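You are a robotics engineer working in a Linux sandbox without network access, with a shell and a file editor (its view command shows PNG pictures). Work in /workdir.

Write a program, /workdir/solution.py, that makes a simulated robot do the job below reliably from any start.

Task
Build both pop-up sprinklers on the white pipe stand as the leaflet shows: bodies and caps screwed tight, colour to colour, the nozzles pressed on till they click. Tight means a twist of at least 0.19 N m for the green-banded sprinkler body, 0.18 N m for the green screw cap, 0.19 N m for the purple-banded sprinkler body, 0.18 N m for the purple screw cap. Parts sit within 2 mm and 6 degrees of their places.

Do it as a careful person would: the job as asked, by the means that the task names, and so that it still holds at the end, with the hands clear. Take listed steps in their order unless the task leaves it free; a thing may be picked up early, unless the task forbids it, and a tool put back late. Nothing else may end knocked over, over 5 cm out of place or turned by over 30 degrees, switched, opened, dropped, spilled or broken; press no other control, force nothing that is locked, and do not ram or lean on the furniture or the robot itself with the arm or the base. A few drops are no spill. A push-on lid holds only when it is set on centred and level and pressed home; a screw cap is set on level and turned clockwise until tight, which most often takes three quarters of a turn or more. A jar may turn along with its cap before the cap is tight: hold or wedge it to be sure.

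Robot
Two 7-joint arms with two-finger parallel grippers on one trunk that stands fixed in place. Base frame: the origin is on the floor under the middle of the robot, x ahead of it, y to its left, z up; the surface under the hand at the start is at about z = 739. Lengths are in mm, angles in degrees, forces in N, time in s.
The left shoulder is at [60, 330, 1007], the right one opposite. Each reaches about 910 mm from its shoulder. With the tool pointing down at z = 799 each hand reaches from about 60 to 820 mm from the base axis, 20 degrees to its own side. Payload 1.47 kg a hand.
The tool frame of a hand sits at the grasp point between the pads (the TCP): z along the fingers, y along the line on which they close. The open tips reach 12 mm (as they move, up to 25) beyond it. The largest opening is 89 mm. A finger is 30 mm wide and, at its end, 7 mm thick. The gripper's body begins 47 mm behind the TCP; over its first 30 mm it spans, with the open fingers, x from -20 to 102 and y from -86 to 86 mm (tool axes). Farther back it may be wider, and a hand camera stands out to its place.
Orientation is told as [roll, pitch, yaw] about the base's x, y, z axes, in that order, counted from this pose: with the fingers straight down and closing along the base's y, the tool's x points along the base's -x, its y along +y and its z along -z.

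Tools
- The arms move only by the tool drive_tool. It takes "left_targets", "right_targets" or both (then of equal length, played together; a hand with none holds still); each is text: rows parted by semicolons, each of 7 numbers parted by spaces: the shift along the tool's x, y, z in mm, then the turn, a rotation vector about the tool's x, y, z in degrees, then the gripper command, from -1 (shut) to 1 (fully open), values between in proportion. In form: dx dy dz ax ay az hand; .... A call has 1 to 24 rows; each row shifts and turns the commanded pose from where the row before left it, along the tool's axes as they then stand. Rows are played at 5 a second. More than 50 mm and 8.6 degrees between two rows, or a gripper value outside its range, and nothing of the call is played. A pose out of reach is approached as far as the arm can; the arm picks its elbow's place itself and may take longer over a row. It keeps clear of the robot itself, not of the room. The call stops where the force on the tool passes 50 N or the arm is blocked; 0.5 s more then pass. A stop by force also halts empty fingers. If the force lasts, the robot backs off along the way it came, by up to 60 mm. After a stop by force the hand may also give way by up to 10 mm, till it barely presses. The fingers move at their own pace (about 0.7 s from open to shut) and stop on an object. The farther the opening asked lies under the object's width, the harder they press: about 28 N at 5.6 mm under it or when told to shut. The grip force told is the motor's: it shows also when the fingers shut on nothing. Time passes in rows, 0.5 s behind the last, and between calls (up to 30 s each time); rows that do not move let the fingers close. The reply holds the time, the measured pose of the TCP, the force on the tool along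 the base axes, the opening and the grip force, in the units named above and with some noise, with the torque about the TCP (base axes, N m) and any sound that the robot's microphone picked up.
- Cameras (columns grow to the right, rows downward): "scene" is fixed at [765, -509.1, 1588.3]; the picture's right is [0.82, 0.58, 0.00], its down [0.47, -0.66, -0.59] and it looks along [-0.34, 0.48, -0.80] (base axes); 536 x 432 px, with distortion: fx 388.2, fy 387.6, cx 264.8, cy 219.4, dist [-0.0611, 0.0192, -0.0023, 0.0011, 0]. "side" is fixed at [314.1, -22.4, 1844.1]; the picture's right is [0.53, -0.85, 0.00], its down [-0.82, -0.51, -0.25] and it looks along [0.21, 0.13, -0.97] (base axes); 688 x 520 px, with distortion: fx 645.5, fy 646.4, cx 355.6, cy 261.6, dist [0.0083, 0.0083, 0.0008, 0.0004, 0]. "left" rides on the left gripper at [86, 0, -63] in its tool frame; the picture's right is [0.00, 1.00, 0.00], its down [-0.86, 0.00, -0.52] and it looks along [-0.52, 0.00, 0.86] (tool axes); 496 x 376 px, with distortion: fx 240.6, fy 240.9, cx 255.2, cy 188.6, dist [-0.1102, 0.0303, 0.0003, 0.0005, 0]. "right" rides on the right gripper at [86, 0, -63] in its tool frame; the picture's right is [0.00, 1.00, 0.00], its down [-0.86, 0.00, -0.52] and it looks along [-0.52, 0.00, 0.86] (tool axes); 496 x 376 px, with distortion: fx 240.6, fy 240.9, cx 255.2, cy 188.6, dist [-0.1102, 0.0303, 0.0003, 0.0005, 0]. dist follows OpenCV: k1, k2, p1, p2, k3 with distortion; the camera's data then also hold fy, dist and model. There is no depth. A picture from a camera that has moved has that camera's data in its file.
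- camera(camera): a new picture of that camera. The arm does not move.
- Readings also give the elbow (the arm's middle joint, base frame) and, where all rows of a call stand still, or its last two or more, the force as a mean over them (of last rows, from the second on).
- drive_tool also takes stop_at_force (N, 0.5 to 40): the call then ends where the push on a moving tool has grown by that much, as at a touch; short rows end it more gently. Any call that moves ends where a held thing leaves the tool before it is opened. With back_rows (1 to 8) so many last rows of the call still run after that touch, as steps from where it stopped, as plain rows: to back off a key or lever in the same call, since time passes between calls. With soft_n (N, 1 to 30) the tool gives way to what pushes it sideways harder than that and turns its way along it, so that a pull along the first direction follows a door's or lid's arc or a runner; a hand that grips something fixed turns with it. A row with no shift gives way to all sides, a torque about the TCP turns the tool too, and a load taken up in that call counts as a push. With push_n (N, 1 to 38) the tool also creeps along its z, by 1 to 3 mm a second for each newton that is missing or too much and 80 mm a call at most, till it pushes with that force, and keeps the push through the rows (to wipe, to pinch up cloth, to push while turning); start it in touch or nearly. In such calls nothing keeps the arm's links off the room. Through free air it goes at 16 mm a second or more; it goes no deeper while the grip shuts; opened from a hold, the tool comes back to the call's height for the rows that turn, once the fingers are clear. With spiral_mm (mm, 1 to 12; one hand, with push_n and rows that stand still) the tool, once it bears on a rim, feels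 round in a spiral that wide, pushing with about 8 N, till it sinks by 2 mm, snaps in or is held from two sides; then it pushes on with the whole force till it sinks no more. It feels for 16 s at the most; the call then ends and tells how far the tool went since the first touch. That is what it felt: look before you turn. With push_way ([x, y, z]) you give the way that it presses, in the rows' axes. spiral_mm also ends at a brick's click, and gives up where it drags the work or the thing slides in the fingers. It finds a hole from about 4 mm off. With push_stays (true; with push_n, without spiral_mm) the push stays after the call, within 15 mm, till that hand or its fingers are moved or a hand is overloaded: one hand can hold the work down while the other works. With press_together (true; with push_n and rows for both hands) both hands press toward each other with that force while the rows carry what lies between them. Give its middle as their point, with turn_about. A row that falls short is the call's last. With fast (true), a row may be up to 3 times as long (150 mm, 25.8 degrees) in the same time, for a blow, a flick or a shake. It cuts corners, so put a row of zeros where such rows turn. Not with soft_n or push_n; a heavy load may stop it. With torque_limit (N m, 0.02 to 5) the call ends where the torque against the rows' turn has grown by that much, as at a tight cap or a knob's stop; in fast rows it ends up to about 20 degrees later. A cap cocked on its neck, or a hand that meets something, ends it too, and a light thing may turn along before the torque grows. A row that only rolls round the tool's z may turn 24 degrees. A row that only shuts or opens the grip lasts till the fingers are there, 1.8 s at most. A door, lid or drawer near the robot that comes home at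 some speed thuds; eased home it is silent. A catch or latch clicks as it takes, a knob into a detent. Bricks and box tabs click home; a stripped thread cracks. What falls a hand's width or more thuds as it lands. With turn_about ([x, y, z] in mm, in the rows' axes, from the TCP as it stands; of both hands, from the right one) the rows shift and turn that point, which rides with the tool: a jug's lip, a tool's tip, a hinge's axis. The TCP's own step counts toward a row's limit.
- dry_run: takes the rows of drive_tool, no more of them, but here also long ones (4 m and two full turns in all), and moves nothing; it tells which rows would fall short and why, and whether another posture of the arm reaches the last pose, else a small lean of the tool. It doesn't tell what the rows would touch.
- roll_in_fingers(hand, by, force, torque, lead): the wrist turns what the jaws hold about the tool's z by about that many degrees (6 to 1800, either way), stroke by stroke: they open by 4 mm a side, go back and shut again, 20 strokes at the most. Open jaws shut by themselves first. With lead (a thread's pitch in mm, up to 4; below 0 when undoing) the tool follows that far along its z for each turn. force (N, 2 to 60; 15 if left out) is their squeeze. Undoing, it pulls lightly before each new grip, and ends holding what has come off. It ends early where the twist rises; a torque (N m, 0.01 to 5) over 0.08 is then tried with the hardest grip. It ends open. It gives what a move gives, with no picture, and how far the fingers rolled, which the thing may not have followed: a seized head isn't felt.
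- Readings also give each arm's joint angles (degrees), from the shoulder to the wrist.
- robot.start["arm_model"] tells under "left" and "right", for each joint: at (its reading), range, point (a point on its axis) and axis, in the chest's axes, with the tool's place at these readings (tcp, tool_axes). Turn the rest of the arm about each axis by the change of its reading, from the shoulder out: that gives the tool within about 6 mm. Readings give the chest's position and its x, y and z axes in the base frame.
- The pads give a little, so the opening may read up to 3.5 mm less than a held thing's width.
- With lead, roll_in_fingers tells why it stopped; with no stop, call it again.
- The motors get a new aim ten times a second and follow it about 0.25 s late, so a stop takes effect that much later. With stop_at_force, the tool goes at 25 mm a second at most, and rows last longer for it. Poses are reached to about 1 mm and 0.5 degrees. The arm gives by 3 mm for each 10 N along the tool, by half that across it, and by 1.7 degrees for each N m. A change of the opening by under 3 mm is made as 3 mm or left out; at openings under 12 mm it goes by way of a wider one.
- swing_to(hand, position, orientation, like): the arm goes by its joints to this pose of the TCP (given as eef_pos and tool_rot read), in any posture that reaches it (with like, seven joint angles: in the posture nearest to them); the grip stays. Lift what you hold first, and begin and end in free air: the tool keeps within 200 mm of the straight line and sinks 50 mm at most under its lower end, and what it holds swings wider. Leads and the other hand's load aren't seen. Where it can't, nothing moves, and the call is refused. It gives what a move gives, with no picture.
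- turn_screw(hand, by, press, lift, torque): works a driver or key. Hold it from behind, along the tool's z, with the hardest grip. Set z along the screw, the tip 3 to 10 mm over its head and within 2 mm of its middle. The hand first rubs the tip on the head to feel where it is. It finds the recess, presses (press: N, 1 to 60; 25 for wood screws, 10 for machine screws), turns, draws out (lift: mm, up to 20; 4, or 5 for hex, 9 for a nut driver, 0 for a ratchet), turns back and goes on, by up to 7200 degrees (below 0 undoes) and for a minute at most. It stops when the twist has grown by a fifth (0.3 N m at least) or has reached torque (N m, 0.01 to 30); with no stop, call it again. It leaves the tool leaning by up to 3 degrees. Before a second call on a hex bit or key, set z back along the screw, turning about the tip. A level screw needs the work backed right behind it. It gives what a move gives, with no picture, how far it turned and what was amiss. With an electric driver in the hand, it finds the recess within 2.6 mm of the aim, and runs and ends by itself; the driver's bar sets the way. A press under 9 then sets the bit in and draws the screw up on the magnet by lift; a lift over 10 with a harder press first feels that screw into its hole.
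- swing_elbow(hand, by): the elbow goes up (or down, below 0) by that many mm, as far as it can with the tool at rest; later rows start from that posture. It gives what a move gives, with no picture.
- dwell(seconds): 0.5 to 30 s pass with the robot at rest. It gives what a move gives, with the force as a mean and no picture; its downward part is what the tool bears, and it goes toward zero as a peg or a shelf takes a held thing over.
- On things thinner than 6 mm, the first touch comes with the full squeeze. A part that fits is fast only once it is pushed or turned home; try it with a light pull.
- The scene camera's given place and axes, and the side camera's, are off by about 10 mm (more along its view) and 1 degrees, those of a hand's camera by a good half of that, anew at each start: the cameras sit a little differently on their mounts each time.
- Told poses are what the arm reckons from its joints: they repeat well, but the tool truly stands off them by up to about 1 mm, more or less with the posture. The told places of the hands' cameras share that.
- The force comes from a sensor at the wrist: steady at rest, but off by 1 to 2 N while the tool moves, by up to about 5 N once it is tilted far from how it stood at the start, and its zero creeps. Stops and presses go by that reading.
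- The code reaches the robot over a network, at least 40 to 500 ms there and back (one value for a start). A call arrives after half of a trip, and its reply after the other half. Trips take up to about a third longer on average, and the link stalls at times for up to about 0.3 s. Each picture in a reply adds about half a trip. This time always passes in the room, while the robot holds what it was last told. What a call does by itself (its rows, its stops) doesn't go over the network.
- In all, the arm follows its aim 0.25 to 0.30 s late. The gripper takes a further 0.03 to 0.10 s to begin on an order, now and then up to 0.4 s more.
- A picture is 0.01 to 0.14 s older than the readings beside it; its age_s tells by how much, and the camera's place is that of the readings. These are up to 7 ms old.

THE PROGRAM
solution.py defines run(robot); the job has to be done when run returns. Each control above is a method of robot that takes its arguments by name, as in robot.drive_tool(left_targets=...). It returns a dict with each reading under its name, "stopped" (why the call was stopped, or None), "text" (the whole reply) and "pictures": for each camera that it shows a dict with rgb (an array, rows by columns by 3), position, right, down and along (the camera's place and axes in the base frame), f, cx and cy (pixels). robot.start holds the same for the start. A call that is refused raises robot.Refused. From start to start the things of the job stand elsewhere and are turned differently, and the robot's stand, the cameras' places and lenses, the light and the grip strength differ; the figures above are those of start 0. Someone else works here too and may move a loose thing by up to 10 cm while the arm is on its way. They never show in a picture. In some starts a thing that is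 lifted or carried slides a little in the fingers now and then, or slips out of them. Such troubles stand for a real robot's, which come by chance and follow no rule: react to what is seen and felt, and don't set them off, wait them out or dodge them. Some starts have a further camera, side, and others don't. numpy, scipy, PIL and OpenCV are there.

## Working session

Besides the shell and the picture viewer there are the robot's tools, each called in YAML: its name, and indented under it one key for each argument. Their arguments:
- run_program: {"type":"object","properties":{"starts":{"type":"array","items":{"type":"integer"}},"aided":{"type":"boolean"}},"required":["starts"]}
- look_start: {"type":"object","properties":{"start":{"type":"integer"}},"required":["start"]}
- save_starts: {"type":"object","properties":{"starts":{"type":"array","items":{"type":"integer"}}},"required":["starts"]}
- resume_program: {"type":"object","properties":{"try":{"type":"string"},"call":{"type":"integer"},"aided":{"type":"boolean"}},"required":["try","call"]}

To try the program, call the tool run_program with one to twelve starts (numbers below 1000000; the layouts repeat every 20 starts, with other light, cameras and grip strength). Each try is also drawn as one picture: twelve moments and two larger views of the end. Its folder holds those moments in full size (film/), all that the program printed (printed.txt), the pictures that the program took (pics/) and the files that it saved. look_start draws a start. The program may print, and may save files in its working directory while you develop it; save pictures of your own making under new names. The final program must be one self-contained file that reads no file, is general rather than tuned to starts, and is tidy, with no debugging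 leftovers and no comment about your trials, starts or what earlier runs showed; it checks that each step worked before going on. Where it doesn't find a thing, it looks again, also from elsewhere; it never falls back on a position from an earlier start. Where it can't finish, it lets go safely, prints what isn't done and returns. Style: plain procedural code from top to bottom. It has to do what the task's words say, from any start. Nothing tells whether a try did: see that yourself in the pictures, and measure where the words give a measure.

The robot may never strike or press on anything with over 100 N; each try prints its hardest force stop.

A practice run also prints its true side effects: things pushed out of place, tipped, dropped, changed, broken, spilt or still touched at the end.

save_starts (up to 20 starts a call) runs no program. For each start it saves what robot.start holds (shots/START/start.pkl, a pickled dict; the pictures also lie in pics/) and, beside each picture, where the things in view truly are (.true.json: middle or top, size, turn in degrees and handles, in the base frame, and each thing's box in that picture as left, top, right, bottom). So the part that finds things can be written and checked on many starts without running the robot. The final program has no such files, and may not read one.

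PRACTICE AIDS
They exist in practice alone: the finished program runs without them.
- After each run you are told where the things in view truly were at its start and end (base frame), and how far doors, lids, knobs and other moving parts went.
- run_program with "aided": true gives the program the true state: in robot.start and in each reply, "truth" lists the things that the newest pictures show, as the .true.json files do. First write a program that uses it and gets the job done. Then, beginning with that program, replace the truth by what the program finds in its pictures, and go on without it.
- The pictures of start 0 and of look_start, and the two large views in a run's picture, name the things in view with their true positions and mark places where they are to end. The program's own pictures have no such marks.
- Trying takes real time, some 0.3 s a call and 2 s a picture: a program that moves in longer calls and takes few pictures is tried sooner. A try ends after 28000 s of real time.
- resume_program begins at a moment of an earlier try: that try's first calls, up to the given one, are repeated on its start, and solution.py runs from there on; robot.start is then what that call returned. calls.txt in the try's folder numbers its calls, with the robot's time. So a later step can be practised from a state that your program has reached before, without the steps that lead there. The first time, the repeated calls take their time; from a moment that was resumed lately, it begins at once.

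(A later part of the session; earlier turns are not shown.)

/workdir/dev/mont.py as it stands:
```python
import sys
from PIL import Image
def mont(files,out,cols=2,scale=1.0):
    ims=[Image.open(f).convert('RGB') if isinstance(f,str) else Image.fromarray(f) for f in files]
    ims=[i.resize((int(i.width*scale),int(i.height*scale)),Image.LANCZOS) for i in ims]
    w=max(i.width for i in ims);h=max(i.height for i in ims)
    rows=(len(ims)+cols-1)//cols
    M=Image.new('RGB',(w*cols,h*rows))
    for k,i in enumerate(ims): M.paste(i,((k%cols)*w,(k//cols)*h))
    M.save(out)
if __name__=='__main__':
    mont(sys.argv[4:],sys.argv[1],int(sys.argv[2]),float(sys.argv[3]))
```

View /workdir/v/a.png

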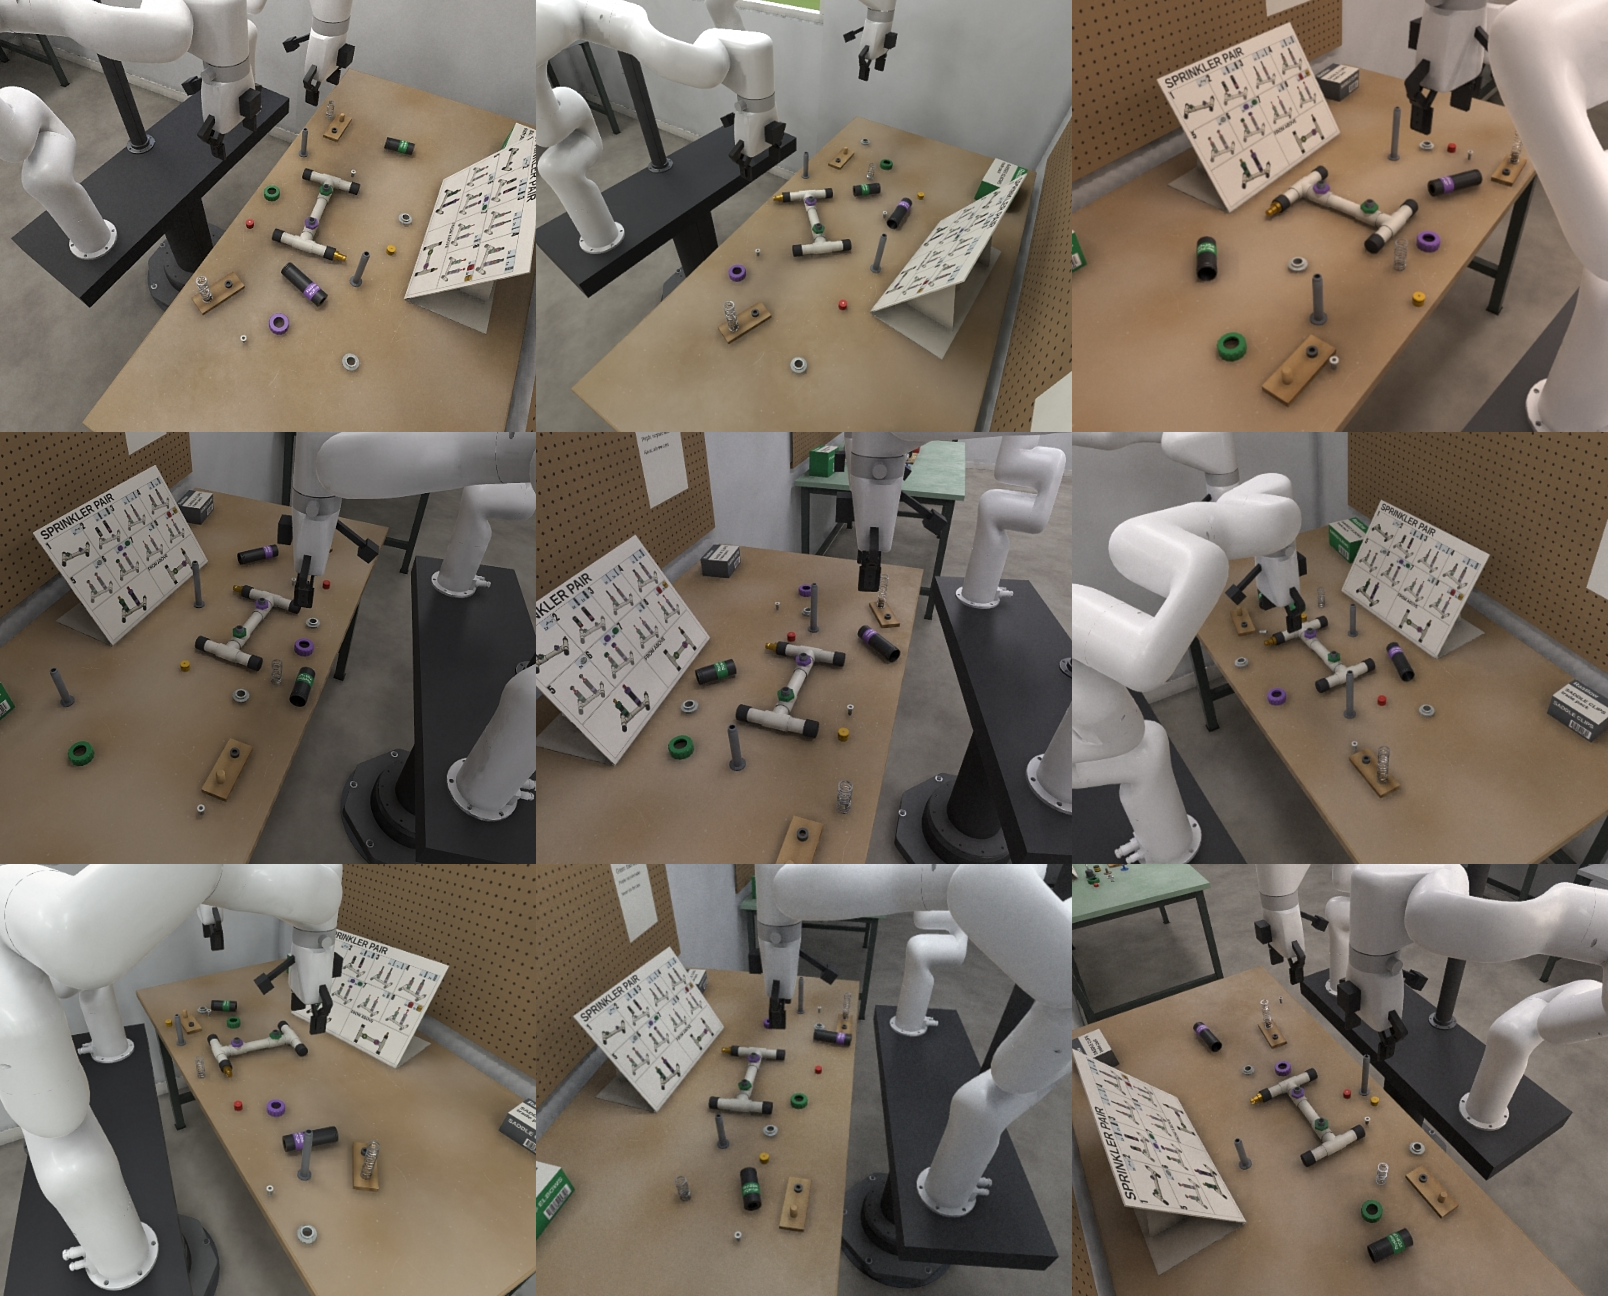

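View /workdir/v/b.png

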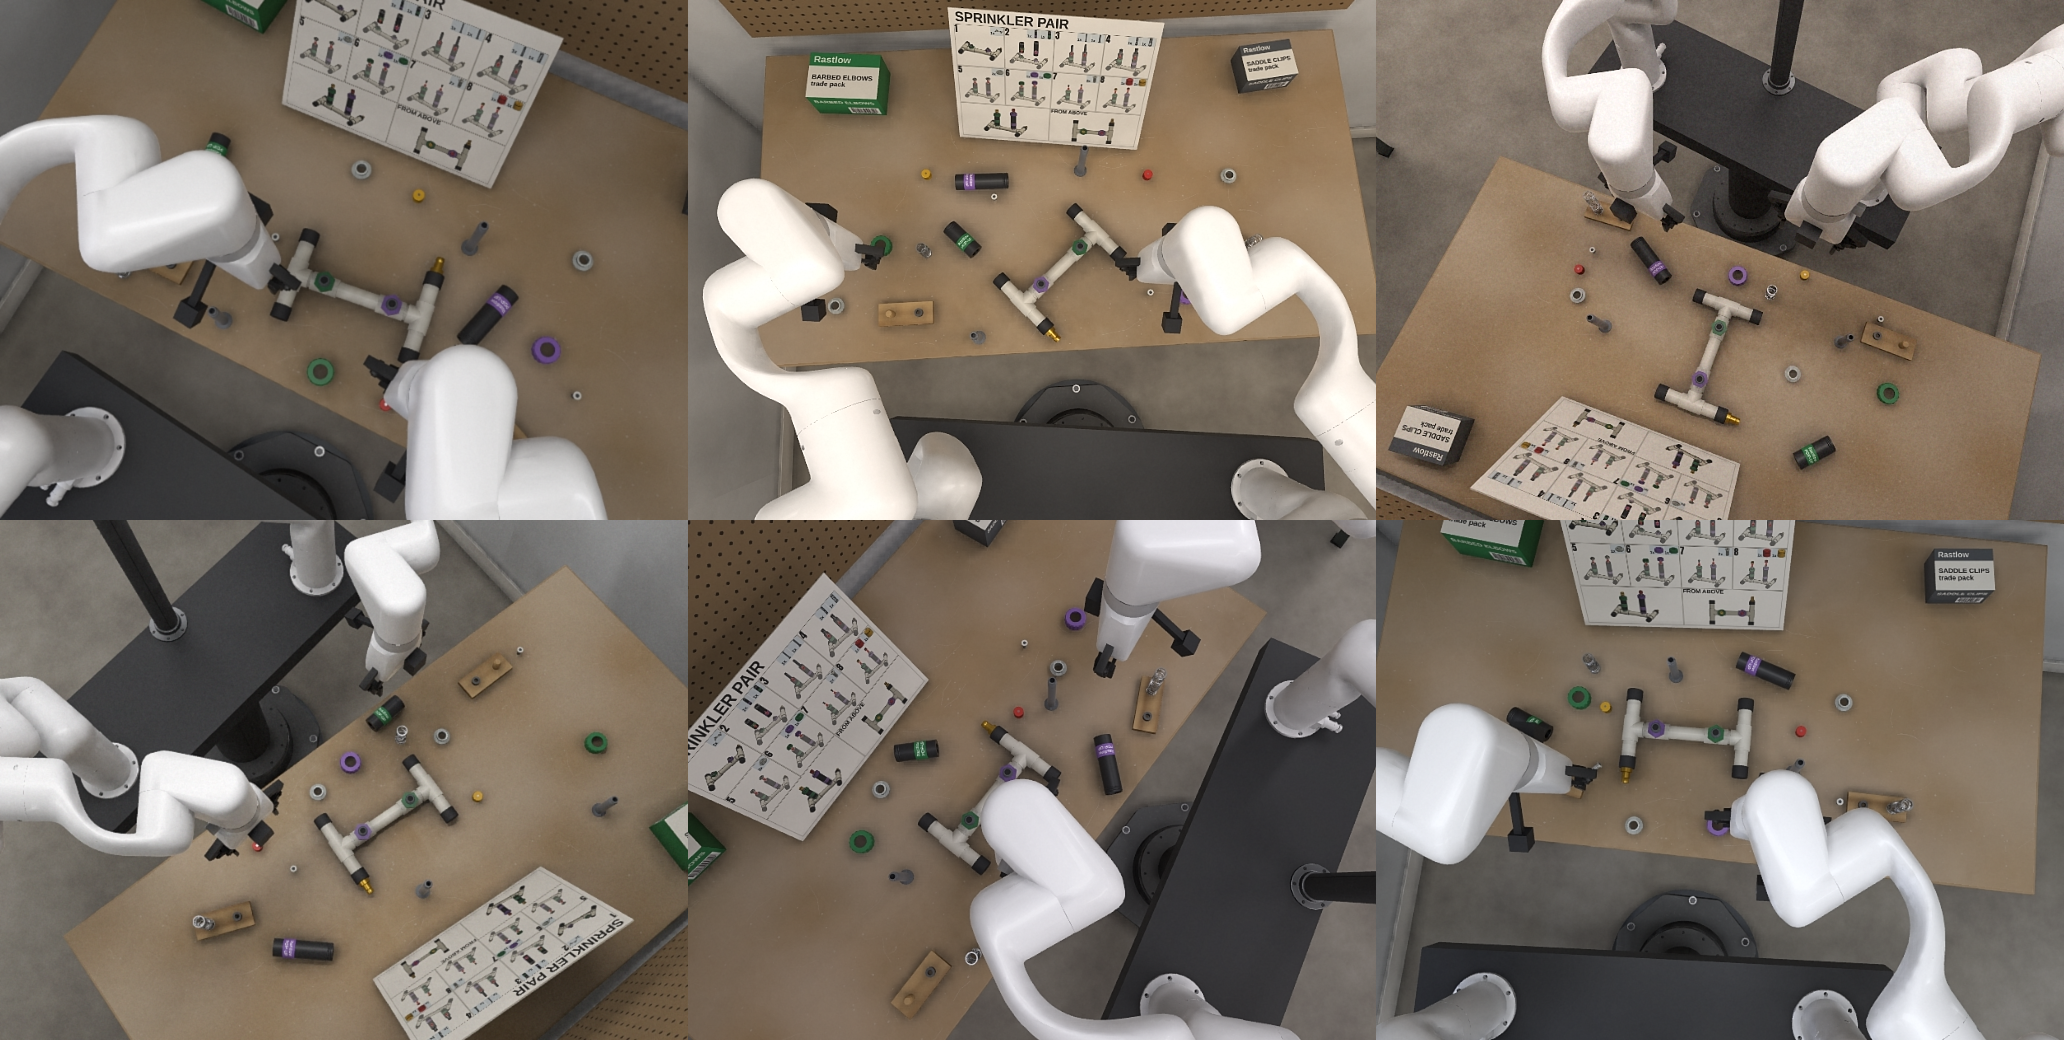

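```bash
cd /workdir && python3 - <<'E'
import json,glob,pickle,collections,numpy as np
A=collections.defaultdict(list)
for s in range(20):
    T={}
    for f in glob.glob(f'shots/{s}/pics/*.true.json'):
        for t in json.load(open(f))['things']:
            T[(t['name'],tuple(t['centre']))]=t
    st=pickle.load(open(f'shots/{s}/start.pkl','rb'))
    print(s,len(T),list(st['pictures']),st['pictures']['scene']['position'],st['left_eef_pos'],st['right_eef_pos'],st['left_joint angles'],st['right_joint angles'],st['chest position'], st['pictures']['left']['f'])
    for k,t in T.items(): A[k[0]].append((s,t))
for n,l in A.items():
    print(n, set(tuple(t['size']) for s,t in l), set(t['tilt'] for s,t in l))
    print('   ',' '.join(f"{s}:({t['centre'][0]:.0f},{t['centre'][1]:.0f},{t['foot_top_z'][0]:.0f},{t['yaw']:.0f})" for s,t in l))
E
```

```text
0 16 ['scene', 'right', 'left', 'side'] [ 765.  -509.1 1588.3] [417.6, 199.8, 1039.4] [382.1, -85.1, 1082.6] [93.9, -41.2, -54.6, 122.1, -32.6, 85.6, -130.0] [45.2, -14.4, -6.9, 112.8, -1.7, 81.5, -141.2] [-0.3, 0.0, 1006.9] 240.6
1 16 ['scene', 'right', 'left', 'side'] [ 947.2 -535.5 1517.9] [447.3, 470.5, 1085.0] [459.7, -51.7, 1030.2] [-67.5, -17.6, 40.1, 110.8, 11.4, 83.0, 150.0] [30.6, 1.6, 4.3, 104.7, -0.1, 73.6, -145.1] [-0.0, -0.0, 1006.9] 240.6
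2 16 ['scene', 'right', 'left', 'side'] [2.0000e-01 8.7910e+02 1.4428e+03] [375.5, 270.5, 1090.9] [462.4, -17.6, 1023.2] [67.3, -42.2, -37.0, 123.2, -23.9, 92.5, -143.0] [22.8, 6.3, 16.0, 100.4, -1.8, 73.5, -140.8] [0.0, 0.0, 1007.0] 240.6
3 16 ['scene', 'right', 'left', 'side'] [ 376.3  819.8 1480.8] [433.7, 161.6, 1016.7] [448.6, -223.2, 1021.3] [50.4, -14.4, -23.6, 122.4, -6.0, 70.8, -150.5] [91.7, -36.7, -60.2, 121.1, -31.6, 80.9, -137.1] [0.1, -0.1, 1007.1] 240.6
4 16 ['scene', 'right', 'left', 'side'] [ 464.5  830.6 1375.3] [425.6, 182.3, 1062.6] [438.0, -150.1, 1053.8] [72.9, -23.4, -41.7, 117.7, -15.5, 80.6, -143.7] [65.6, -14.9, -35.4, 115.1, -8.8, 77.3, -146.9] [0.2, 0.1, 1006.9] 240.6
5 16 ['scene', 'right', 'left', 'side'] [   4.8 -978.9 1662.4] [473.1, 137.8, 1054.7] [425.8, -181.4, 1037.9] [29.4, -4.7, -4.2, 107.7, -0.4, 77.0, -154.8] [65.9, -21.2, -37.3, 121.7, -13.0, 75.8, -146.2] [-0.1, -0.2, 1006.9] 240.6
6 16 ['scene', 'right', 'left', 'side'] [ 209.8 -719.9 1397.2] [380.4, 263.3, 1061.2] [492.4, -94.6, 1013.3] [46.9, -33.9, -26.1, 128.6, -14.3, 82.9, -153.5] [17.5, 2.9, 11.5, 106.0, -0.9, 71.1, -151.1] [-0.1, -0.1, 1007.1] 240.6
7 16 ['scene', 'right', 'left', 'side'] [ 359.2  817.9 1454.6] [436.3, 155.7, 1061.9] [468.2, -170.3, 1065.8] [50.0, -13.7, -22.2, 114.6, -5.3, 78.2, -150.4] [98.1, -22.9, -64.0, 108.6, -20.7, 82.5, -141.1] [0.0, -0.2, 1006.9] 240.6
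8 16 ['scene', 'right', 'left', 'side'] [ 724.1  666.8 1556.2] [390.3, 248.9, 1091.2] [384.1, -76.6, 1057.3] [82.0, -44.6, -44.1, 119.8, -29.3, 94.8, -135.2] [41.6, -13.2, -3.2, 116.0, -0.7, 77.2, -141.3] [0.2, 0.3, 1007.0] 240.6
9 16 ['scene', 'right', 'left', 'side'] [ 103.8  851.2 1432. ] [428.0, 380.0, 1077.0] [457.4, -68.9, 1018.2] [-51.5, -26.4, 34.3, 119.1, 14.5, 83.4, 158.1] [27.6, -0.4, 5.7, 109.0, 0.0, 71.5, -146.7] [0.0, -0.0, 1007.0] 240.6
10 16 ['scene', 'right', 'left', 'side'] [ 470.1 -727.9 1498.5] [405.3, 222.5, 1054.3] [376.5, -108.3, 1071.8] [70.1, -32.5, -40.6, 124.1, -20.6, 82.1, -142.8] [53.7, -18.8, -15.6, 117.9, -5.1, 80.2, -140.3] [0.1, -0.0, 1007.0] 240.6
11 16 ['scene', 'right', 'left', 'side'] [ 991.8 -635.2 1828.8] [510.6, 423.7, 1031.8] [389.9, -34.6, 1050.9] [89.4, -49.1, -71.6, 106.7, -45.9, 92.2, -156.1] [36.8, -7.2, 4.7, 111.0, 0.6, 76.1, -138.8] [0.1, 0.1, 1007.1] 240.6
12 16 ['scene', 'right', 'left', 'side'] [1033.1 -463.3 2012.8] [397.8, 237.2, 1092.1] [455.1, -83.8, 1031.0] [43.9, -27.0, -21.7, 120.0, -9.6, 85.3, -154.9] [25.9, -2.5, 5.9, 109.1, 0.2, 73.4, -148.2] [-0.1, -0.2, 1006.9] 240.6
13 16 ['scene', 'right', 'left', 'side'] [ 321.8 -761.2 1416.6] [411.8, 211.6, 1101.5] [483.5, -94.8, 1082.5] [92.0, -39.7, -49.5, 113.2, -29.2, 94.5, -132.5] [21.6, 1.2, 7.6, 96.6, -0.2, 82.2, -150.8] [0.1, 0.1, 1006.9] 240.6
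14 16 ['scene', 'right', 'left', 'side'] [ 432.5 -660.  1388.4] [381.6, 344.1, 1072.5] [384.5, -71.5, 1058.7] [-53.0, -40.1, 34.9, 126.7, 21.5, 88.1, 154.4] [42.2, -12.5, -3.3, 115.0, -0.7, 77.5, -140.9] [-0.1, -0.0, 1007.0] 240.6
15 16 ['scene', 'right', 'left', 'side'] [ 287.1  830.  1493.6] [389.7, 249.6, 1094.9] [379.5, -94.9, 1075.6] [46.8, -29.9, -24.2, 120.9, -11.8, 86.9, -153.9] [51.9, -16.5, -13.2, 115.6, -3.7, 80.5, -140.3] [0.0, 0.1, 1007.0] 240.6
16 16 ['scene', 'right', 'left', 'side'] [ 229.9  708.2 1353.2] [455.0, 85.0, 1043.6] [533.1, -262.2, 983.9] [24.7, -2.8, 6.9, 107.5, 0.3, 75.3, -148.4] [112.0, -50.4, -78.3, 109.3, -49.1, 86.3, -135.8] [-0.0, 0.2, 1007.3] 240.6
17 16 ['scene', 'right', 'left', 'side'] [ 574.2  503.9 1642.9] [390.4, 30.9, 1072.0] [460.0, -320.0, 1009.3] [44.8, -6.5, -2.4, 106.9, -0.3, 79.6, -137.6] [83.1, -44.1, -62.2, 122.6, -38.2, 83.3, -145.3] [-0.0, -0.1, 1006.9] 240.6
18 16 ['scene', 'right', 'left', 'side'] [ 194.1 -735.9 1520.8] [430.1, 170.8, 1073.0] [441.7, -135.3, 1063.0] [52.5, -16.5, -25.0, 114.7, -7.0, 80.4, -150.4] [64.6, -12.0, -33.7, 111.6, -6.8, 78.6, -147.2] [-0.0, -0.0, 1007.0] 240.6
19 16 ['scene', 'right', 'left', 'side'] [ 151.3  900.  1452.3] [424.7, 249.0, 1064.1] [425.2, -184.1, 1017.6] [70.4, -31.6, -44.3, 120.4, -21.6, 83.8, -146.9] [66.1, -21.5, -38.3, 125.1, -13.8, 72.5, -146.0] [-0.1, -0.1, 1006.8] 240.6
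white pipe stand {(263.0, 194.0, 53.0)} {0}
    0:(520,86,739,-78) 1:(498,100,740,137) 2:(619,214,749,9) 3:(592,-8,737,-103) 4:(568,119,741,-102) 5:(598,-31,738,88) 6:(475,192,735,-178) 7:(560,5,734,-92) 8:(458,99,734,-90) 9:(553,222,745,-81) 10:(576,135,735,-84) 11:(415,214,740,108) 12:(590,82,740,-52) 13:(572,80,745,-84) 14:(573,239,738,-83) 15:(602,141,738,-99) 16:(440,-67,731,59) 17:(612,-108,748,80) 18:(676,34,737,-109) 19:(517,112,743,-106)
short riser stem {(30.0, 30.0, 99.0)} {0}
    0:(349,259,739,155) 1:(345,283,740,-177) 2:(450,449,749,-71) 3:(901,318,737,-22) 4:(635,335,741,-1) 5:(738,0,738,92) 6:(264,313,735,-148) 7:(569,240,734,-13) 8:(642,138,734,82) 9:(411,402,745,-17) 10:(625,370,735,-155) 11:(604,191,740,-14) 12:(400,323,740,122) 13:(320,313,745,136) 14:(711,277,738,54) 15:(780,238,738,-109) 16:(584,199,731,1) 17:(797,149,748,112) 18:(828,253,737,-82) 19:(644,552,743,-118)
short riser spring {(23.0, 22.0, 60.0)} {0}
    0:(328,456,739,-28) 1:(529,416,740,-40) 2:(432,255,749,-39) 3:(481,152,737,-163) 4:(443,406,741,34) 5:(747,172,738,40) 6:(292,135,735,39) 7:(616,391,734,72) 8:(400,344,734,-143) 9:(282,417,745,149) 10:(680,420,735,-175) 11:(468,548,740,105) 12:(314,260,740,-11) 13:(475,247,745,111) 14:(514,578,738,-98) 15:(502,526,738,-48) 16:(524,314,731,-107) 17:(465,268,748,-44) 18:(605,271,737,141) 19:(428,557,743,174)
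wiper seal {(36.0, 36.0, 14.0)} {0}
    0:(710,201,739,146) 0:(770,-220,739,34) 1:(399,605,740,24) 1:(747,-272,740,51) 2:(569,384,749,-126) 2:(654,-140,749,-44) 3:(545,217,737,101) 3:(430,-59,737,32) 4:(765,201,741,121) 4:(551,-196,741,-46) 5:(421,65,738,-128) 5:(697,-353,738,60) 6:(365,486,735,-60) 6:(384,-393,735,74) 7:(462,191,734,-12) 7:(363,-290,734,-123) 8:(278,324,734,5) 8:(509,-137,734,-145) 9:(494,420,745,-147) 9:(655,-32,745,-170) 10:(410,186,735,-172) 10:(713,-30,735,54) 11:(644,333,740,-42) 11:(718,71,740,-53) 12:(547,491,740,94) 12:(518,-143,740,-44) 13:(401,268,745,65) 13:(754,19,745,1) 14:(408,229,738,52) 14:(452,-270,738,-97) 15:(623,328,738,-122) 15:(531,-147,738,39) 16:(461,140,731,157) 16:(382,-421,731,-83) 17:(438,39,748,143) 17:(660,-309,748,82) 18:(765,322,737,-40) 18:(521,-267,737,-32) 19:(671,38,743,-9) 19:(672,-273,743,56)
nozzle filter {(13.0, 13.0, 22.0)} {0, 82}
    0:(518,261,739,-48) 0:(553,-313,739,98) 1:(664,270,740,-68) 1:(462,-91,740,63) 2:(362,504,749,-55) 2:(546,-167,749,-100) 3:(544,488,737,-157) 3:(507,-215,737,124) 4:(434,187,741,21) 4:(638,-211,741,-34) 5:(535,152,732,53) 5:(488,-347,738,107) 6:(381,450,735,-62) 6:(348,-288,735,-107) 7:(484,476,734,168) 7:(368,-393,734,-80) 8:(333,196,734,-118) 8:(282,-376,734,-114) 9:(318,258,745,71) 9:(640,-62,745,-178) 10:(516,557,735,52) 10:(754,-116,735,-154) 11:(307,362,740,110) 11:(667,-68,740,-123) 12:(518,305,740,-167) 12:(571,-206,740,-112) 13:(421,326,745,25) 13:(536,-381,745,173) 14:(563,437,738,-47) 14:(382,84,738,-33) 15:(556,484,738,-125) 15:(456,-147,738,37) 16:(416,335,731,174) 16:(251,-444,731,83) 17:(735,76,748,158) 17:(337,-474,748,-43) 18:(541,463,737,-102) 18:(644,-326,737,-138) 19:(588,356,743,67) 19:(622,-226,743,118)
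tall riser stem {(30.0, 30.0, 134.0)} {0}
    0:(687,-39,739,101) 1:(745,74,740,-89) 2:(684,-46,749,18) 3:(735,-67,737,118) 4:(530,-118,741,-118) 5:(545,-252,738,12) 6:(432,-265,735,-76) 7:(435,-389,734,38) 8:(278,104,734,-175) 9:(611,30,745,-178) 10:(658,-186,735,138) 11:(393,-24,740,121) 12:(568,-254,740,-48) 13:(361,115,745,-123) 14:(608,-170,738,13) 15:(408,-375,738,-176) 16:(565,-358,731,-152) 17:(423,-98,748,13) 18:(450,-418,737,-6) 19:(742,57,743,-140)
tall riser spring {(23.0, 22.0, 94.0)} {0}
    0:(423,-285,751,-108) 1:(573,-296,752,-105) 2:(452,-212,761,-78) 3:(457,-414,749,-122) 4:(350,-233,753,-76) 5:(481,-454,750,-93) 6:(549,-314,747,-117) 7:(276,-345,746,-93) 8:(379,-273,746,-95) 9:(482,-223,757,-70) 10:(457,-311,747,-112) 11:(569,-104,752,-53) 12:(507,-294,752,-79) 13:(458,-324,757,-115) 14:(489,-168,750,-68) 15:(346,-215,750,-104) 16:(292,-384,743,-97) 17:(406,-409,760,-142) 18:(359,-370,749,-91) 19:(384,-276,755,-63)
green-banded sprinkler body {(37.0, 37.0, 85.0)} {90}
    0:(583,440,739,14) 1:(561,335,740,-130) 2:(693,498,749,-35) 3:(420,170,737,-95) 4:(734,99,741,-147) 5:(616,290,738,-115) 6:(438,470,735,-25) 7:(479,368,734,107) 8:(478,477,734,172) 9:(513,554,745,49) 10:(489,405,735,-99) 11:(577,500,740,-85) 12:(472,370,740,-164) 13:(474,397,745,97) 14:(543,497,738,177) 15:(755,319,738,-161) 16:(379,200,731,-168) 17:(471,217,748,-139) 18:(466,217,737,-139) 19:(688,328,743,143)
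green screw cap {(46.0, 46.0, 18.0)} {0}
    0:(363,69,739,111) 1:(539,519,740,12) 2:(503,589,749,151) 3:(804,431,737,-30) 4:(748,312,741,175) 5:(679,197,738,175) 6:(445,368,735,103) 7:(400,79,734,75) 8:(463,395,734,130) 9:(391,255,745,33) 10:(427,-2,735,-72) 11:(468,471,740,-72) 12:(469,444,740,-57) 13:(685,421,745,167) 14:(758,153,738,24) 15:(750,493,738,104) 16:(255,159,731,-79) 17:(623,86,748,162) 18:(502,92,737,-18) 19:(450,363,743,-60)
yellow spray nozzle {(21.0, 21.0, 17.0)} {0}
    0:(720,87,739,92) 1:(714,432,740,-71) 2:(351,304,749,-109) 3:(691,164,737,52) 4:(447,251,741,128) 5:(662,140,738,149) 6:(241,433,735,69) 7:(464,279,734,-158) 8:(277,151,734,-170) 9:(420,497,745,30) 10:(451,145,735,-179) 11:(612,140,740,-109) 12:(372,133,740,98) 13:(410,45,745,-175) 14:(412,397,738,-139) 15:(720,417,738,27) 16:(574,311,731,-23) 17:(648,151,748,-21) 18:(491,350,737,55) 19:(632,481,743,137)
purple-banded sprinkler body {(37.0, 37.0, 120.0)} {90}
    0:(590,-125,739,-12) 1:(700,300,740,95) 2:(500,-31,749,67) 3:(634,-320,737,-142) 4:(367,-45,741,-54) 5:(753,-187,738,69) 6:(477,-190,735,176) 7:(318,-215,734,170) 8:(560,-325,734,-83) 9:(649,-150,745,79) 10:(719,122,735,-101) 11:(700,-246,740,22) 12:(843,-194,740,-126) 13:(658,-130,745,-129) 14:(780,-144,738,44) 15:(522,-322,738,51) 16:(237,-153,731,100) 17:(675,-413,748,35) 18:(420,-199,737,-150) 19:(686,-78,743,28)
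purple screw cap {(46.0, 46.0, 18.0)} {0}
    0:(595,-238,739,77) 1:(465,-175,740,44) 2:(430,166,749,55) 3:(437,36,737,-86) 4:(566,-314,741,161) 5:(431,-105,738,-55) 6:(441,-60,735,-42) 7:(530,-290,734,6) 8:(424,-87,734,-111) 9:(761,-18,745,112) 10:(594,-259,735,-114) 11:(552,-272,740,-80) 12:(389,-205,740,180) 13:(665,-348,745,-29) 14:(616,42,738,61) 15:(747,-243,738,-128) 16:(451,-494,731,119) 17:(385,-228,748,-127) 18:(448,-16,737,176) 19:(534,-143,743,51)
red spray nozzle {(21.0, 21.0, 17.0)} {0}
    0:(375,-52,739,107) 1:(739,-83,740,-68) 2:(600,-171,749,132) 3:(416,-231,737,-123) 4:(583,-69,741,-157) 5:(631,-265,738,130) 6:(355,-23,735,-132) 7:(355,-58,734,7) 8:(324,91,734,-26) 9:(704,161,745,5) 10:(427,301,735,70) 11:(547,-206,740,-174) 12:(831,-95,740,44) 13:(446,-67,745,74) 14:(769,70,738,9) 15:(665,-128,738,97) 16:(628,-311,731,-2) 17:(340,-122,748,23) 18:(536,-145,737,146) 19:(449,-55,743,-68)
wooden parts holder {(120.0, 50.0, 38.0)} {0}
    0:(379,420,739,-84) 1:(389,448,740,-84) 2:(446,-183,749,-78) 3:(473,-388,737,-122) 4:(343,-204,741,-76) 5:(508,230,738,-105) 6:(562,-287,735,-117) 7:(380,386,734,-94) 8:(381,-243,734,-95) 9:(472,-194,745,-70) 10:(468,-283,735,-112) 11:(328,491,740,-78) 12:(501,-265,740,-79) 13:(471,-297,745,-115) 14:(478,-140,738,-68) 15:(353,-186,738,-104) 16:(296,-355,731,-97) 17:(430,-390,748,-142) 18:(548,335,737,-104) 19:(370,-249,743,-63)
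```

```bash
cd /workdir && python3 dev/mont.py v/a.png 3 1 shots/{6,7,8,9,10,11}/pics/000_side.png; python3 dev/mont.py v/b.png 3 1 shots/{12,13,14,15,16,17,18,19}/pics/000_side.png; python3 -c "
import cv2,numpy,scipy,PIL;print(cv2.__version__,numpy.__version__,scipy.__version__,PIL.__version__)
import importlib
for m in ['torch','sklearn','matplotlib','numba','skimage','jax','tensorflow','mujoco']:
    print(m, importlib.util.find_spec(m) is not None)
"; which gcc g++ cc clang; lscpu | head -30
```

```text
4.12.0 2.3.5 1.16.1 12.3.0
torch False
sklearn False
matplotlib False
numba False
skimage False
jax False
tensorflow False
mujoco Truewhich: no gcc in (/usr/local/sbin:/usr/local/bin:/usr/sbin:/usr/bin:/sbin:/bin)
which: no g++ in (/usr/local/sbin:/usr/local/bin:/usr/sbin:/usr/bin:/sbin:/bin)
which: no cc in (/usr/local/sbin:/usr/local/bin:/usr/sbin:/usr/bin:/sbin:/bin)
which: no clang in (/usr/local/sbin:/usr/local/bin:/usr/sbin:/usr/bin:/sbin:/bin)
bash: lscpu: command not found
```

View /workdir/v/b.png

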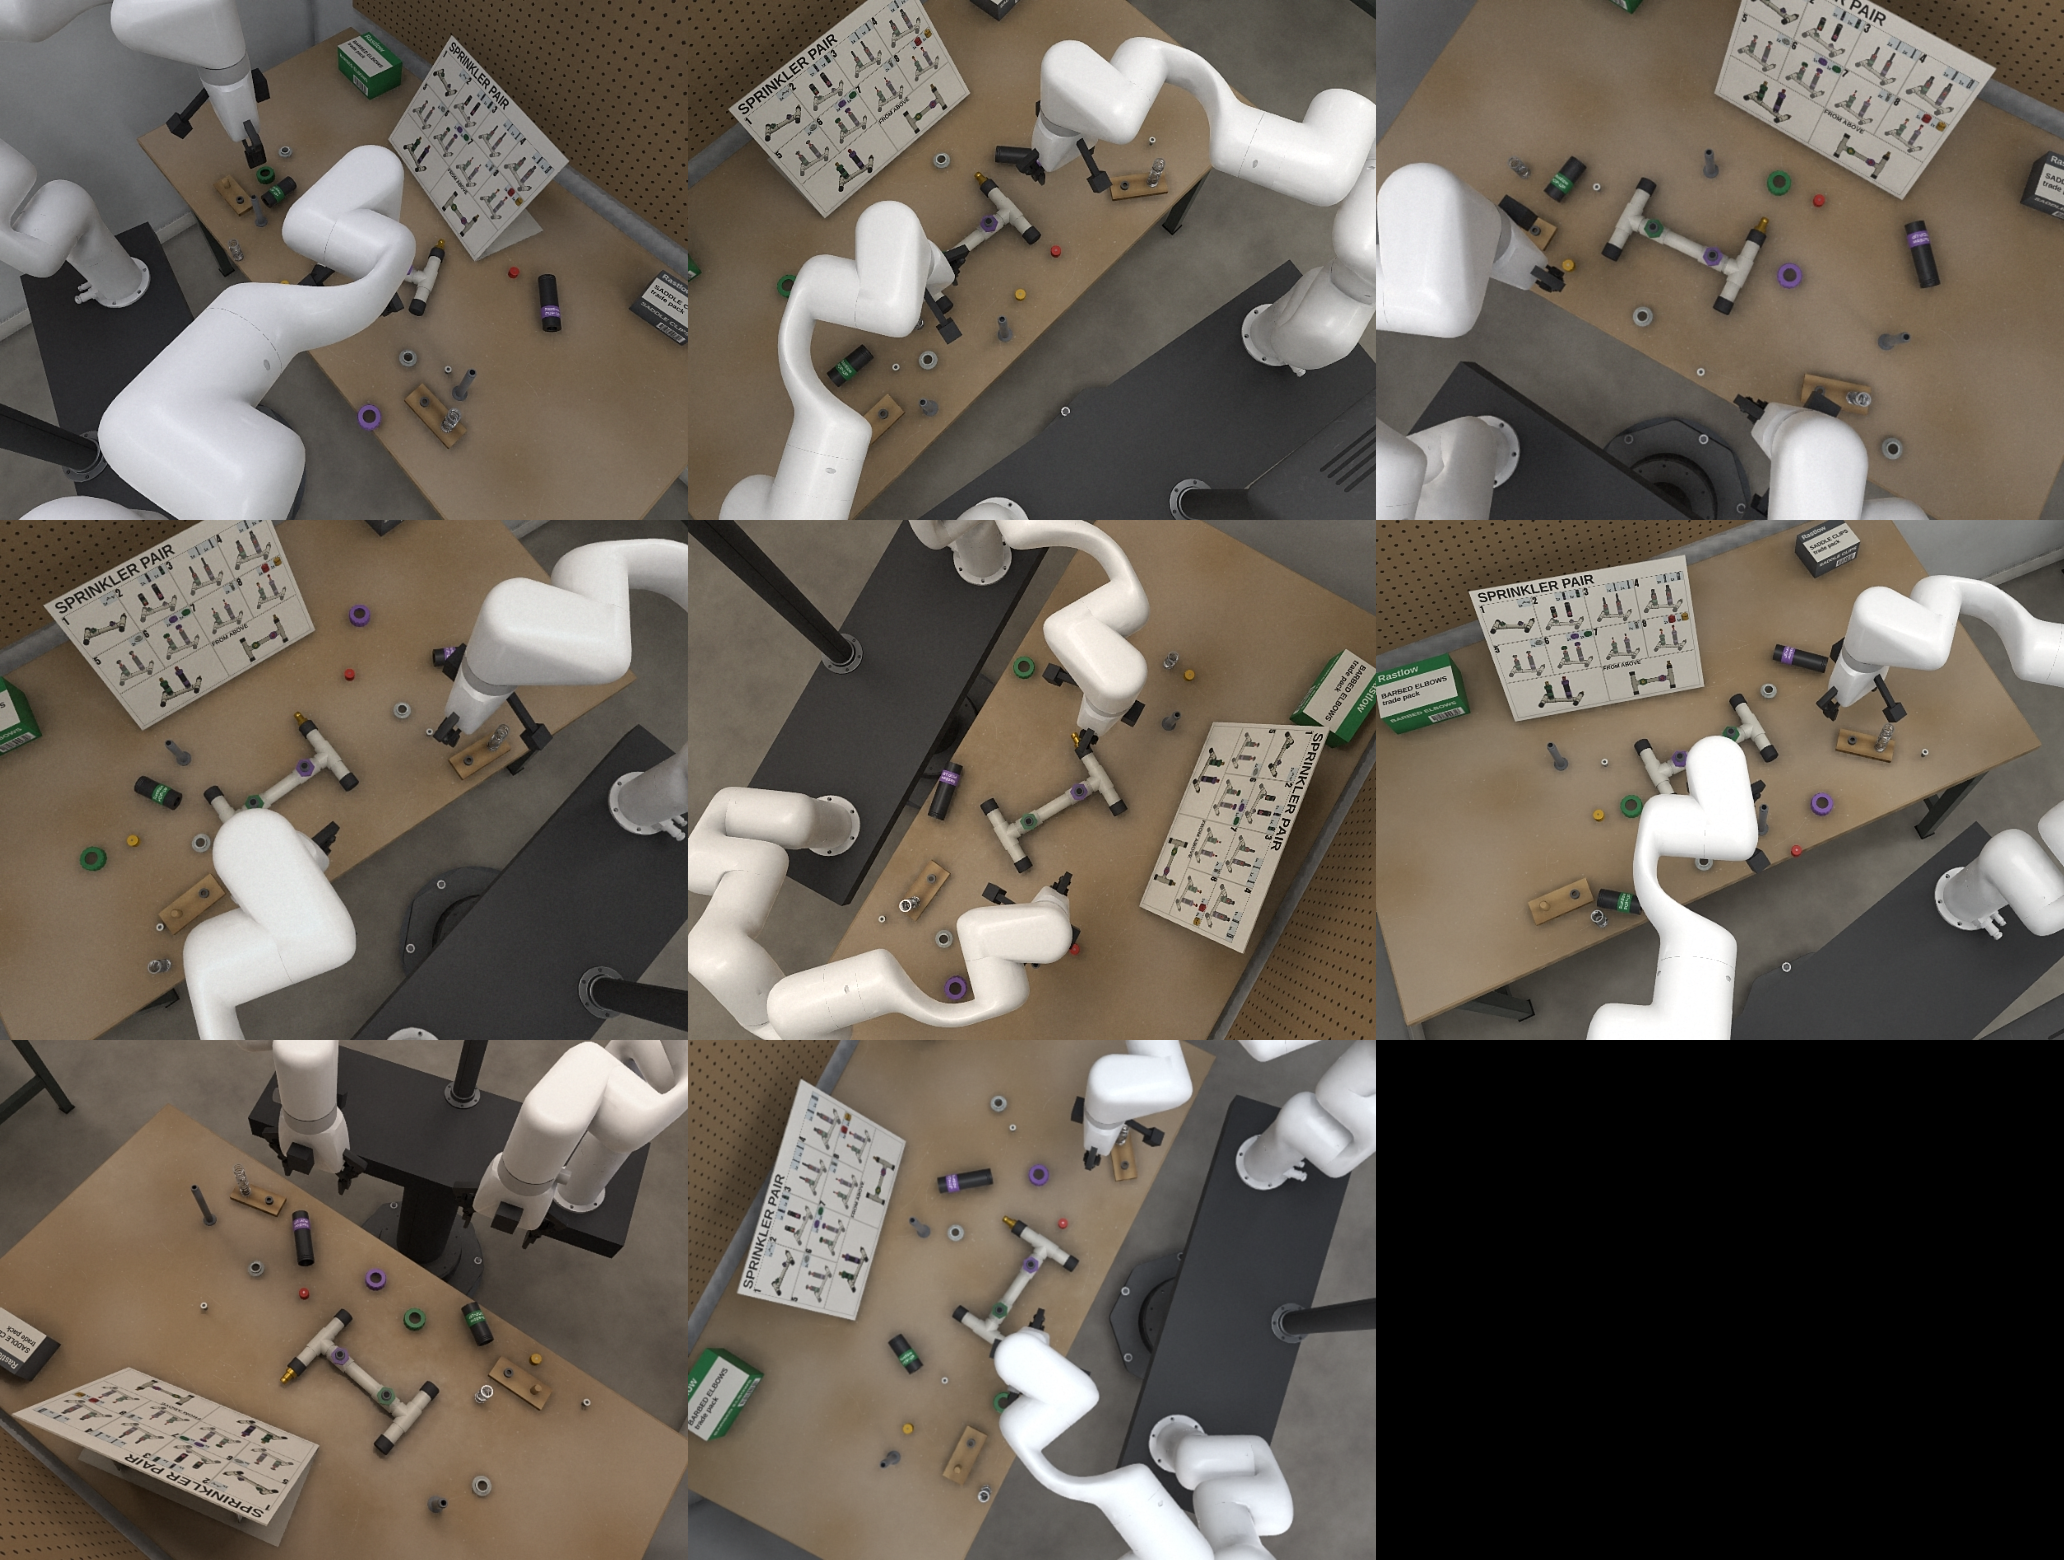

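```bash
cd /workdir && cat > dev/lib0.py <<'E'
import numpy as np, cv2, pickle, json
from scipy.spatial.transform import Rotation as Rot
R0 = np.diag([-1., 1., -1.])
class S: pass
def rpy2R(r): return Rot.from_euler('xyz', r, degrees=True).as_matrix() @ R0
def R2rpy(R): return Rot.from_matrix(R @ R0).as_euler('xyz', degrees=True)
def init(robot):
    S.robot = robot; S.last = dict(robot.start)
    S.grip = {h: (1.0 if S.last[h+'_gripper_force'] < 5 else -1.0) for h in ('left','right')}
    for h in S.grip:
        if S.last[h+'_gripper_force'] < 5: S.grip[h] = g(S.last[h+'_gripper_width'])
def g(w): return float(np.clip(2*w/88.7-1,-1,1))
def pose(h): return np.array(S.last[h+'_eef_pos'], float), rpy2R(S.last[h+'_tool_rot'])
def upd(r):
    S.last.update(r); return r
def rep(h, tag=''):
    r=S.last
    print(tag, h, 't',r['time_s'],'p', r[h+'_eef_pos'], 'r', r[h+'_tool_rot'], 'F', r[h+'_ft_force'], 'T', r[h+'_ft_torque'], 'w', r[h+'_gripper_width'], r[h+'_gripper_force'], 'q', r[h+'_joint angles'], 'stop', r['stopped'])
def rows_to(p0, Ra, p1, Rb, step=45., astep=8.):
    rv = Rot.from_matrix(Ra.T @ Rb).as_rotvec()
    n = max(1, int(np.ceil(max(np.linalg.norm(p1-p0)/step, np.degrees(np.linalg.norm(rv))/astep))))
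    out=[]
    for i in range(n):
        Ri = Ra @ Rot.from_rotvec(rv*i/n).as_matrix()
        out.append(np.r_[Ri.T @ (p1-p0)/n, np.degrees(rv/n)])
    return out
def play(h, rows, **kw):
    for i in range(0, len(rows), 24):
        txt = ';'.join(' '.join('%.3f' % v for v in list(r[:6])+[r[6] if len(r)>6 else S.grip[h]]) for r in rows[i:i+24])
        r = upd(S.robot.drive_tool(**{h+'_targets': txt}, **kw))
        if r['stopped']: break
    return r
def move(h, p, R=None, step=45., astep=8., settle=0, **kw):
    p0, Ra = pose(h)
    if R is None: R = Ra
    return play(h, rows_to(p0, Ra, np.array(p,float), R, step, astep)+[np.zeros(6)]*settle, **kw)
def grip(h, w):
    S.grip[h] = g(w)
    return play(h, [np.zeros(6)])
def snap(c, name=None):
    r = S.robot.camera(camera=c)
    p = r['pictures'][c]
    if name:
        pickle.dump(dict(pic=p, truth=r.get('truth'), last={k:v for k,v in S.last.items() if k not in('pictures',)}), open(name+'.pkl','wb'))
    return p
CAM=np.array([86.,0,-63]); ALONG=np.array([-0.517,0,0.856])
def look_at(h, target, dist, R, **kw):
    p = np.array(target) - R @ (CAM + dist*ALONG)
    return move(h, p, R, **kw)
def thing(name, k=0):
    return [t for t in S.robot.start['truth'] if t['name'].startswith(name)][k]
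E
cat > dev/e1.py <<'E'
def run(robot):
    init(robot)
    print(robot.start['truth'])
    print([a for a in dir(robot) if not a.startswith('_')])
    r=move('right',[380,-300,1080]); print(r['text']); print(r.keys(), r['pictures'].keys())
    R=rpy2R([0,-20,0])
    for i,(x,y,z) in enumerate([(700,130,1050),(780,230,980),(780,130,980),(780,30,980),(770,230,880),(770,130,880),(770,30,880)]):
        r=move('left',[x,y,z],R); rep('left'); snap('left')
    r=robot.camera(camera='left'); print(r['text']); print(r.keys())
E
cat dev/lib0.py dev/e1.py > solution.py
python3 - <<'E'
import pickle,numpy as np
s=pickle.load(open('/workdir/shots/0/start.pkl','rb'))
def ray(p,u,v): return p['along']+p['right']*(u-p['cx'])/p['f']+p['down']*(v-p['cy'])/p['f']
p=s['pictures']['side']
for u,v in[(283,104),(492,187)]:
    d=ray(p,u,v);print(p['position']+d*(739-p['position'][2])/d[2])
for z in (900,950,1000,1050):
    d=ray(p,563,37);print(p['position']+d*(z-p['position'][2])/d[2])
E
```

```text
[747.28819021 406.70829168 739.        ]
[808.29397472  -9.15891654 739.        ]
[1031.38844086   16.23765619  900.        ]
[993.40049251  14.19138693 950.        ]
[ 955.41254415   12.14511767 1000.        ]
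[ 917.42459579   10.09884841 1050.        ]
```

```bash
cd /workdir && cat > dev/e1.py <<'E'
def run(robot):
    init(robot)
    print([a for a in dir(robot) if not a.startswith('_')])
    r=move('right',[380,-300,1080]); print(r['text']); print(r.keys(), r['pictures'].keys())
    R=rpy2R([0,-15,8])
    a=np.array([747,407,739.]);b=np.array([808,-9,739.]);up=np.array([185,27,211.])
    for u,v,d in [(.5,.5,300),(.2,.75,180),(.5,.75,180),(.8,.75,180),(.8,.42,170),(.5,.42,170),(.2,.42,170),(.28,.17,170),(.72,.17,170)]:
        look_at('left',a+(b-a)*u+up*v,d,R); rep('left'); snap('left')
    r=robot.camera(camera='left'); print(r['text']); print(r.keys())
E
cat dev/lib0.py dev/e1.py > solution.py
```

```text
(no output)
```

run_program:
  starts: [0]
  aided: true

```text
start 0: the program ran to its end; ended at 16 s after 20 calls; force stops 0; side effects: none; picture: runs/003_start0/film.png
truly, at the start (base frame, mm): white pipe stand middle [520.0, 86.0, 765.0], turned -78.0 degrees; short riser stem middle [349.0, 259.0, 788.0], turned 155.0 degrees; short riser spring middle [328.0, 456.0, 769.0], turned -28.0 degrees; wiper seal middle [710.0, 201.0, 746.0], turned 146.0 degrees; nozzle filter middle [518.0, 261.0, 750.0], turned -48.0 degrees; tall riser stem middle [687.0, -39.0, 806.0], turned 101.0 degrees; tall riser spring middle [423.0, -285.0, 798.0], turned -108.0 degrees; wiper seal middle [770.0, -220.0, 746.0], turned 34.0 degrees; nozzle filter middle [553.0, -313.0, 750.0], turned 98.0 degrees; green-banded sprinkler body middle [583.0, 440.0, 758.0], turned 14.0 degrees; green screw cap middle [363.0, 69.0, 748.0], turned 111.0 degrees; yellow spray nozzle middle [720.0, 87.0, 747.0], turned 92.0 degrees; purple-banded sprinkler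 body middle [590.0, -125.0, 758.0], turned -12.0 degrees; purple screw cap middle [595.0, -238.0, 748.0], turned 77.0 degrees; red spray nozzle middle [375.0, -52.0, 747.0], turned 107.0 degrees; wooden parts holder middle [379.0, 420.0, 758.0], turned -84.0 degrees
truly, at the end (base frame, mm): white pipe stand middle [520.0, 86.0, 765.0], turned -78.0 degrees; short riser stem middle [349.0, 259.0, 788.0], turned 155.0 degrees; short riser spring middle [328.0, 456.0, 769.0], turned -28.0 degrees; wiper seal middle [710.0, 201.0, 746.0], turned 146.0 degrees; nozzle filter middle [518.0, 261.0, 750.0], turned -48.0 degrees; tall riser stem middle [687.0, -39.0, 806.0], turned 101.0 degrees; tall riser spring middle [423.0, -285.0, 798.0], turned -108.0 degrees; wiper seal middle [770.0, -220.0, 746.0], turned 34.0 degrees; nozzle filter middle [553.0, -313.0, 750.0], turned 98.0 degrees; green-banded sprinkler body middle [583.0, 440.0, 758.0], turned 14.0 degrees; green screw cap middle [363.0, 69.0, 748.0], turned 111.0 degrees; yellow spray nozzle middle [720.0, 87.0, 747.0], turned 92.0 degrees; purple-banded sprinkler body middle [590.0, -125.0, 758.0], turned -12.0 degrees; purple screw cap middle [595.0, -238.0, 748.0], turned 77.0 degrees; red spray nozzle middle [375.0, -52.0, 747.0], turned 107.0 degrees; leaflet middle [869.0, 204.0, 872.0], turned -82.0 degrees
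0.5]
right_tool_rot: [0.0, 0.0, 0.0]
right_ft_force: [0.5, -0.6, 0.0]
right_ft_torque: [0.08, 0.07, 0.0]
right_gripper_width: 88.7
right_gripper_force: 0.2
right_joint angles: [35.3, -33.3, -21.5, 126.1, -11.6, 85.5, -161.9]
right_elbow: [-27.1, -415.0, 1279.0]
right joints allow a turn about the tool's z of: [360.0, -80.0]
chest position: [-0.3, 0.0, 1006.9]
chest axes: [[1.0, 0.0, 0.0], [0.0, 1.0, 0.0], [0.0, 0.0, 1.0]]
dict_keys(['stopped', 'text', 'time_s', 'left_eef_pos', 'left_tool_rot', 'left_ft_force', 'left_ft_torque', 'left_gripper_width', 'left_gripper_force', 'left_joint angles', 'left_elbow', 'right_eef_pos', 'right_tool_rot', 'right_ft_force', 'right_ft_torque', 'right_gripper_width', 'right_gripper_force', 'right_joint angles', 'right_elbow', "right joints allow a turn about the tool's z of", 'chest position', 'chest axes', 'truth', 'pictures']) dict_keys([])
 left t 4.9 p [754.5, 196.3, 1013.8] r [-0.1, -15.0, 8.0] F [0.0, 0.1, 0.2] T [0.0, 0.02, -0.01] w 88.7 0.0 q [163.2, -52.0, -117.4, 56.4, -53.9, 80.5, -140.4] stop None
 left t 6.4 p [805.6, 264.0, 998.9] r [-0.1, -15.2, 8.0] F [0.1, -0.3, -0.2] T [0.05, 0.03, 0.0] w 88.7 0.0 q [176.1, -65.2, -122.9, 22.8, -57.0, 87.3, -156.9] stop None
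 left t 7.3 p [807.0, 261.6, 997.9] r [-0.1, -15.3, 8.0] F [-0.3, 0.1, -0.2] T [-0.01, -0.05, -0.01] w 88.7 0.0 q [176.5, -65.3, -123.3, 22.6, -56.7, 87.0, -156.9] stop None
 left t 8.4 p [806.9, 258.9, 997.6] r [-0.1, -15.5, 8.0] F [-0.2, 0.1, 0.0] T [-0.01, -0.01, -0.01] w 88.7 0.0 q [176.4, -65.2, -123.3, 23.1, -56.7, 86.7, -156.5] stop None
 left t 9.6 p [809.4, 242.1, 987.6] r [-0.2, -15.8, 8.1] F [-0.4, 0.1, -0.4] T [-0.01, -0.07, -0.01] w 88.7 0.1 q [176.5, -67.0, -116.0, 24.2, -64.2, 86.7, -153.9] stop None
 left t 11.1 p [817.5, 227.0, 951.2] r [-0.3, -15.9, 8.0] F [-0.7, 0.1, -0.1] T [-0.01, -0.09, 0.01] w 88.7 0.1 q [175.9, -71.9, -105.6, 26.1, -75.6, 85.6, -151.1] stop None
 left t 12.4 p [814.4, 330.6, 907.3] r [0.1, -15.0, 7.6] F [0.4, -0.5, 0.2] T [0.08, 0.08, 0.0] w 88.7 0.3 q [155.1, -72.3, -103.5, 47.2, -75.2, 79.3, -151.2] stop None
 left t 13.5 p [772.4, 292.2, 854.0] r [0.2, -15.2, 8.3] F [-0.4, -0.3, -0.2] T [0.04, -0.04, 0.0] w 88.7 0.1 q [144.6, -72.7, -102.2, 71.2, -80.2, 73.4, -136.7] stop None
 left t 15.5 p [796.4, 122.3, 854.5] r [-0.4, -15.1, 8.0] F [0.1, 0.1, -0.2] T [0.0, 0.01, -0.02] w 88.7 0.1 q [175.1, -83.8, -88.4, 41.4, -97.4, 84.7, -135.3] stop None
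taken
dict_keys(['stopped', 'text', 'taken', 'truth', 'pictures'])
```

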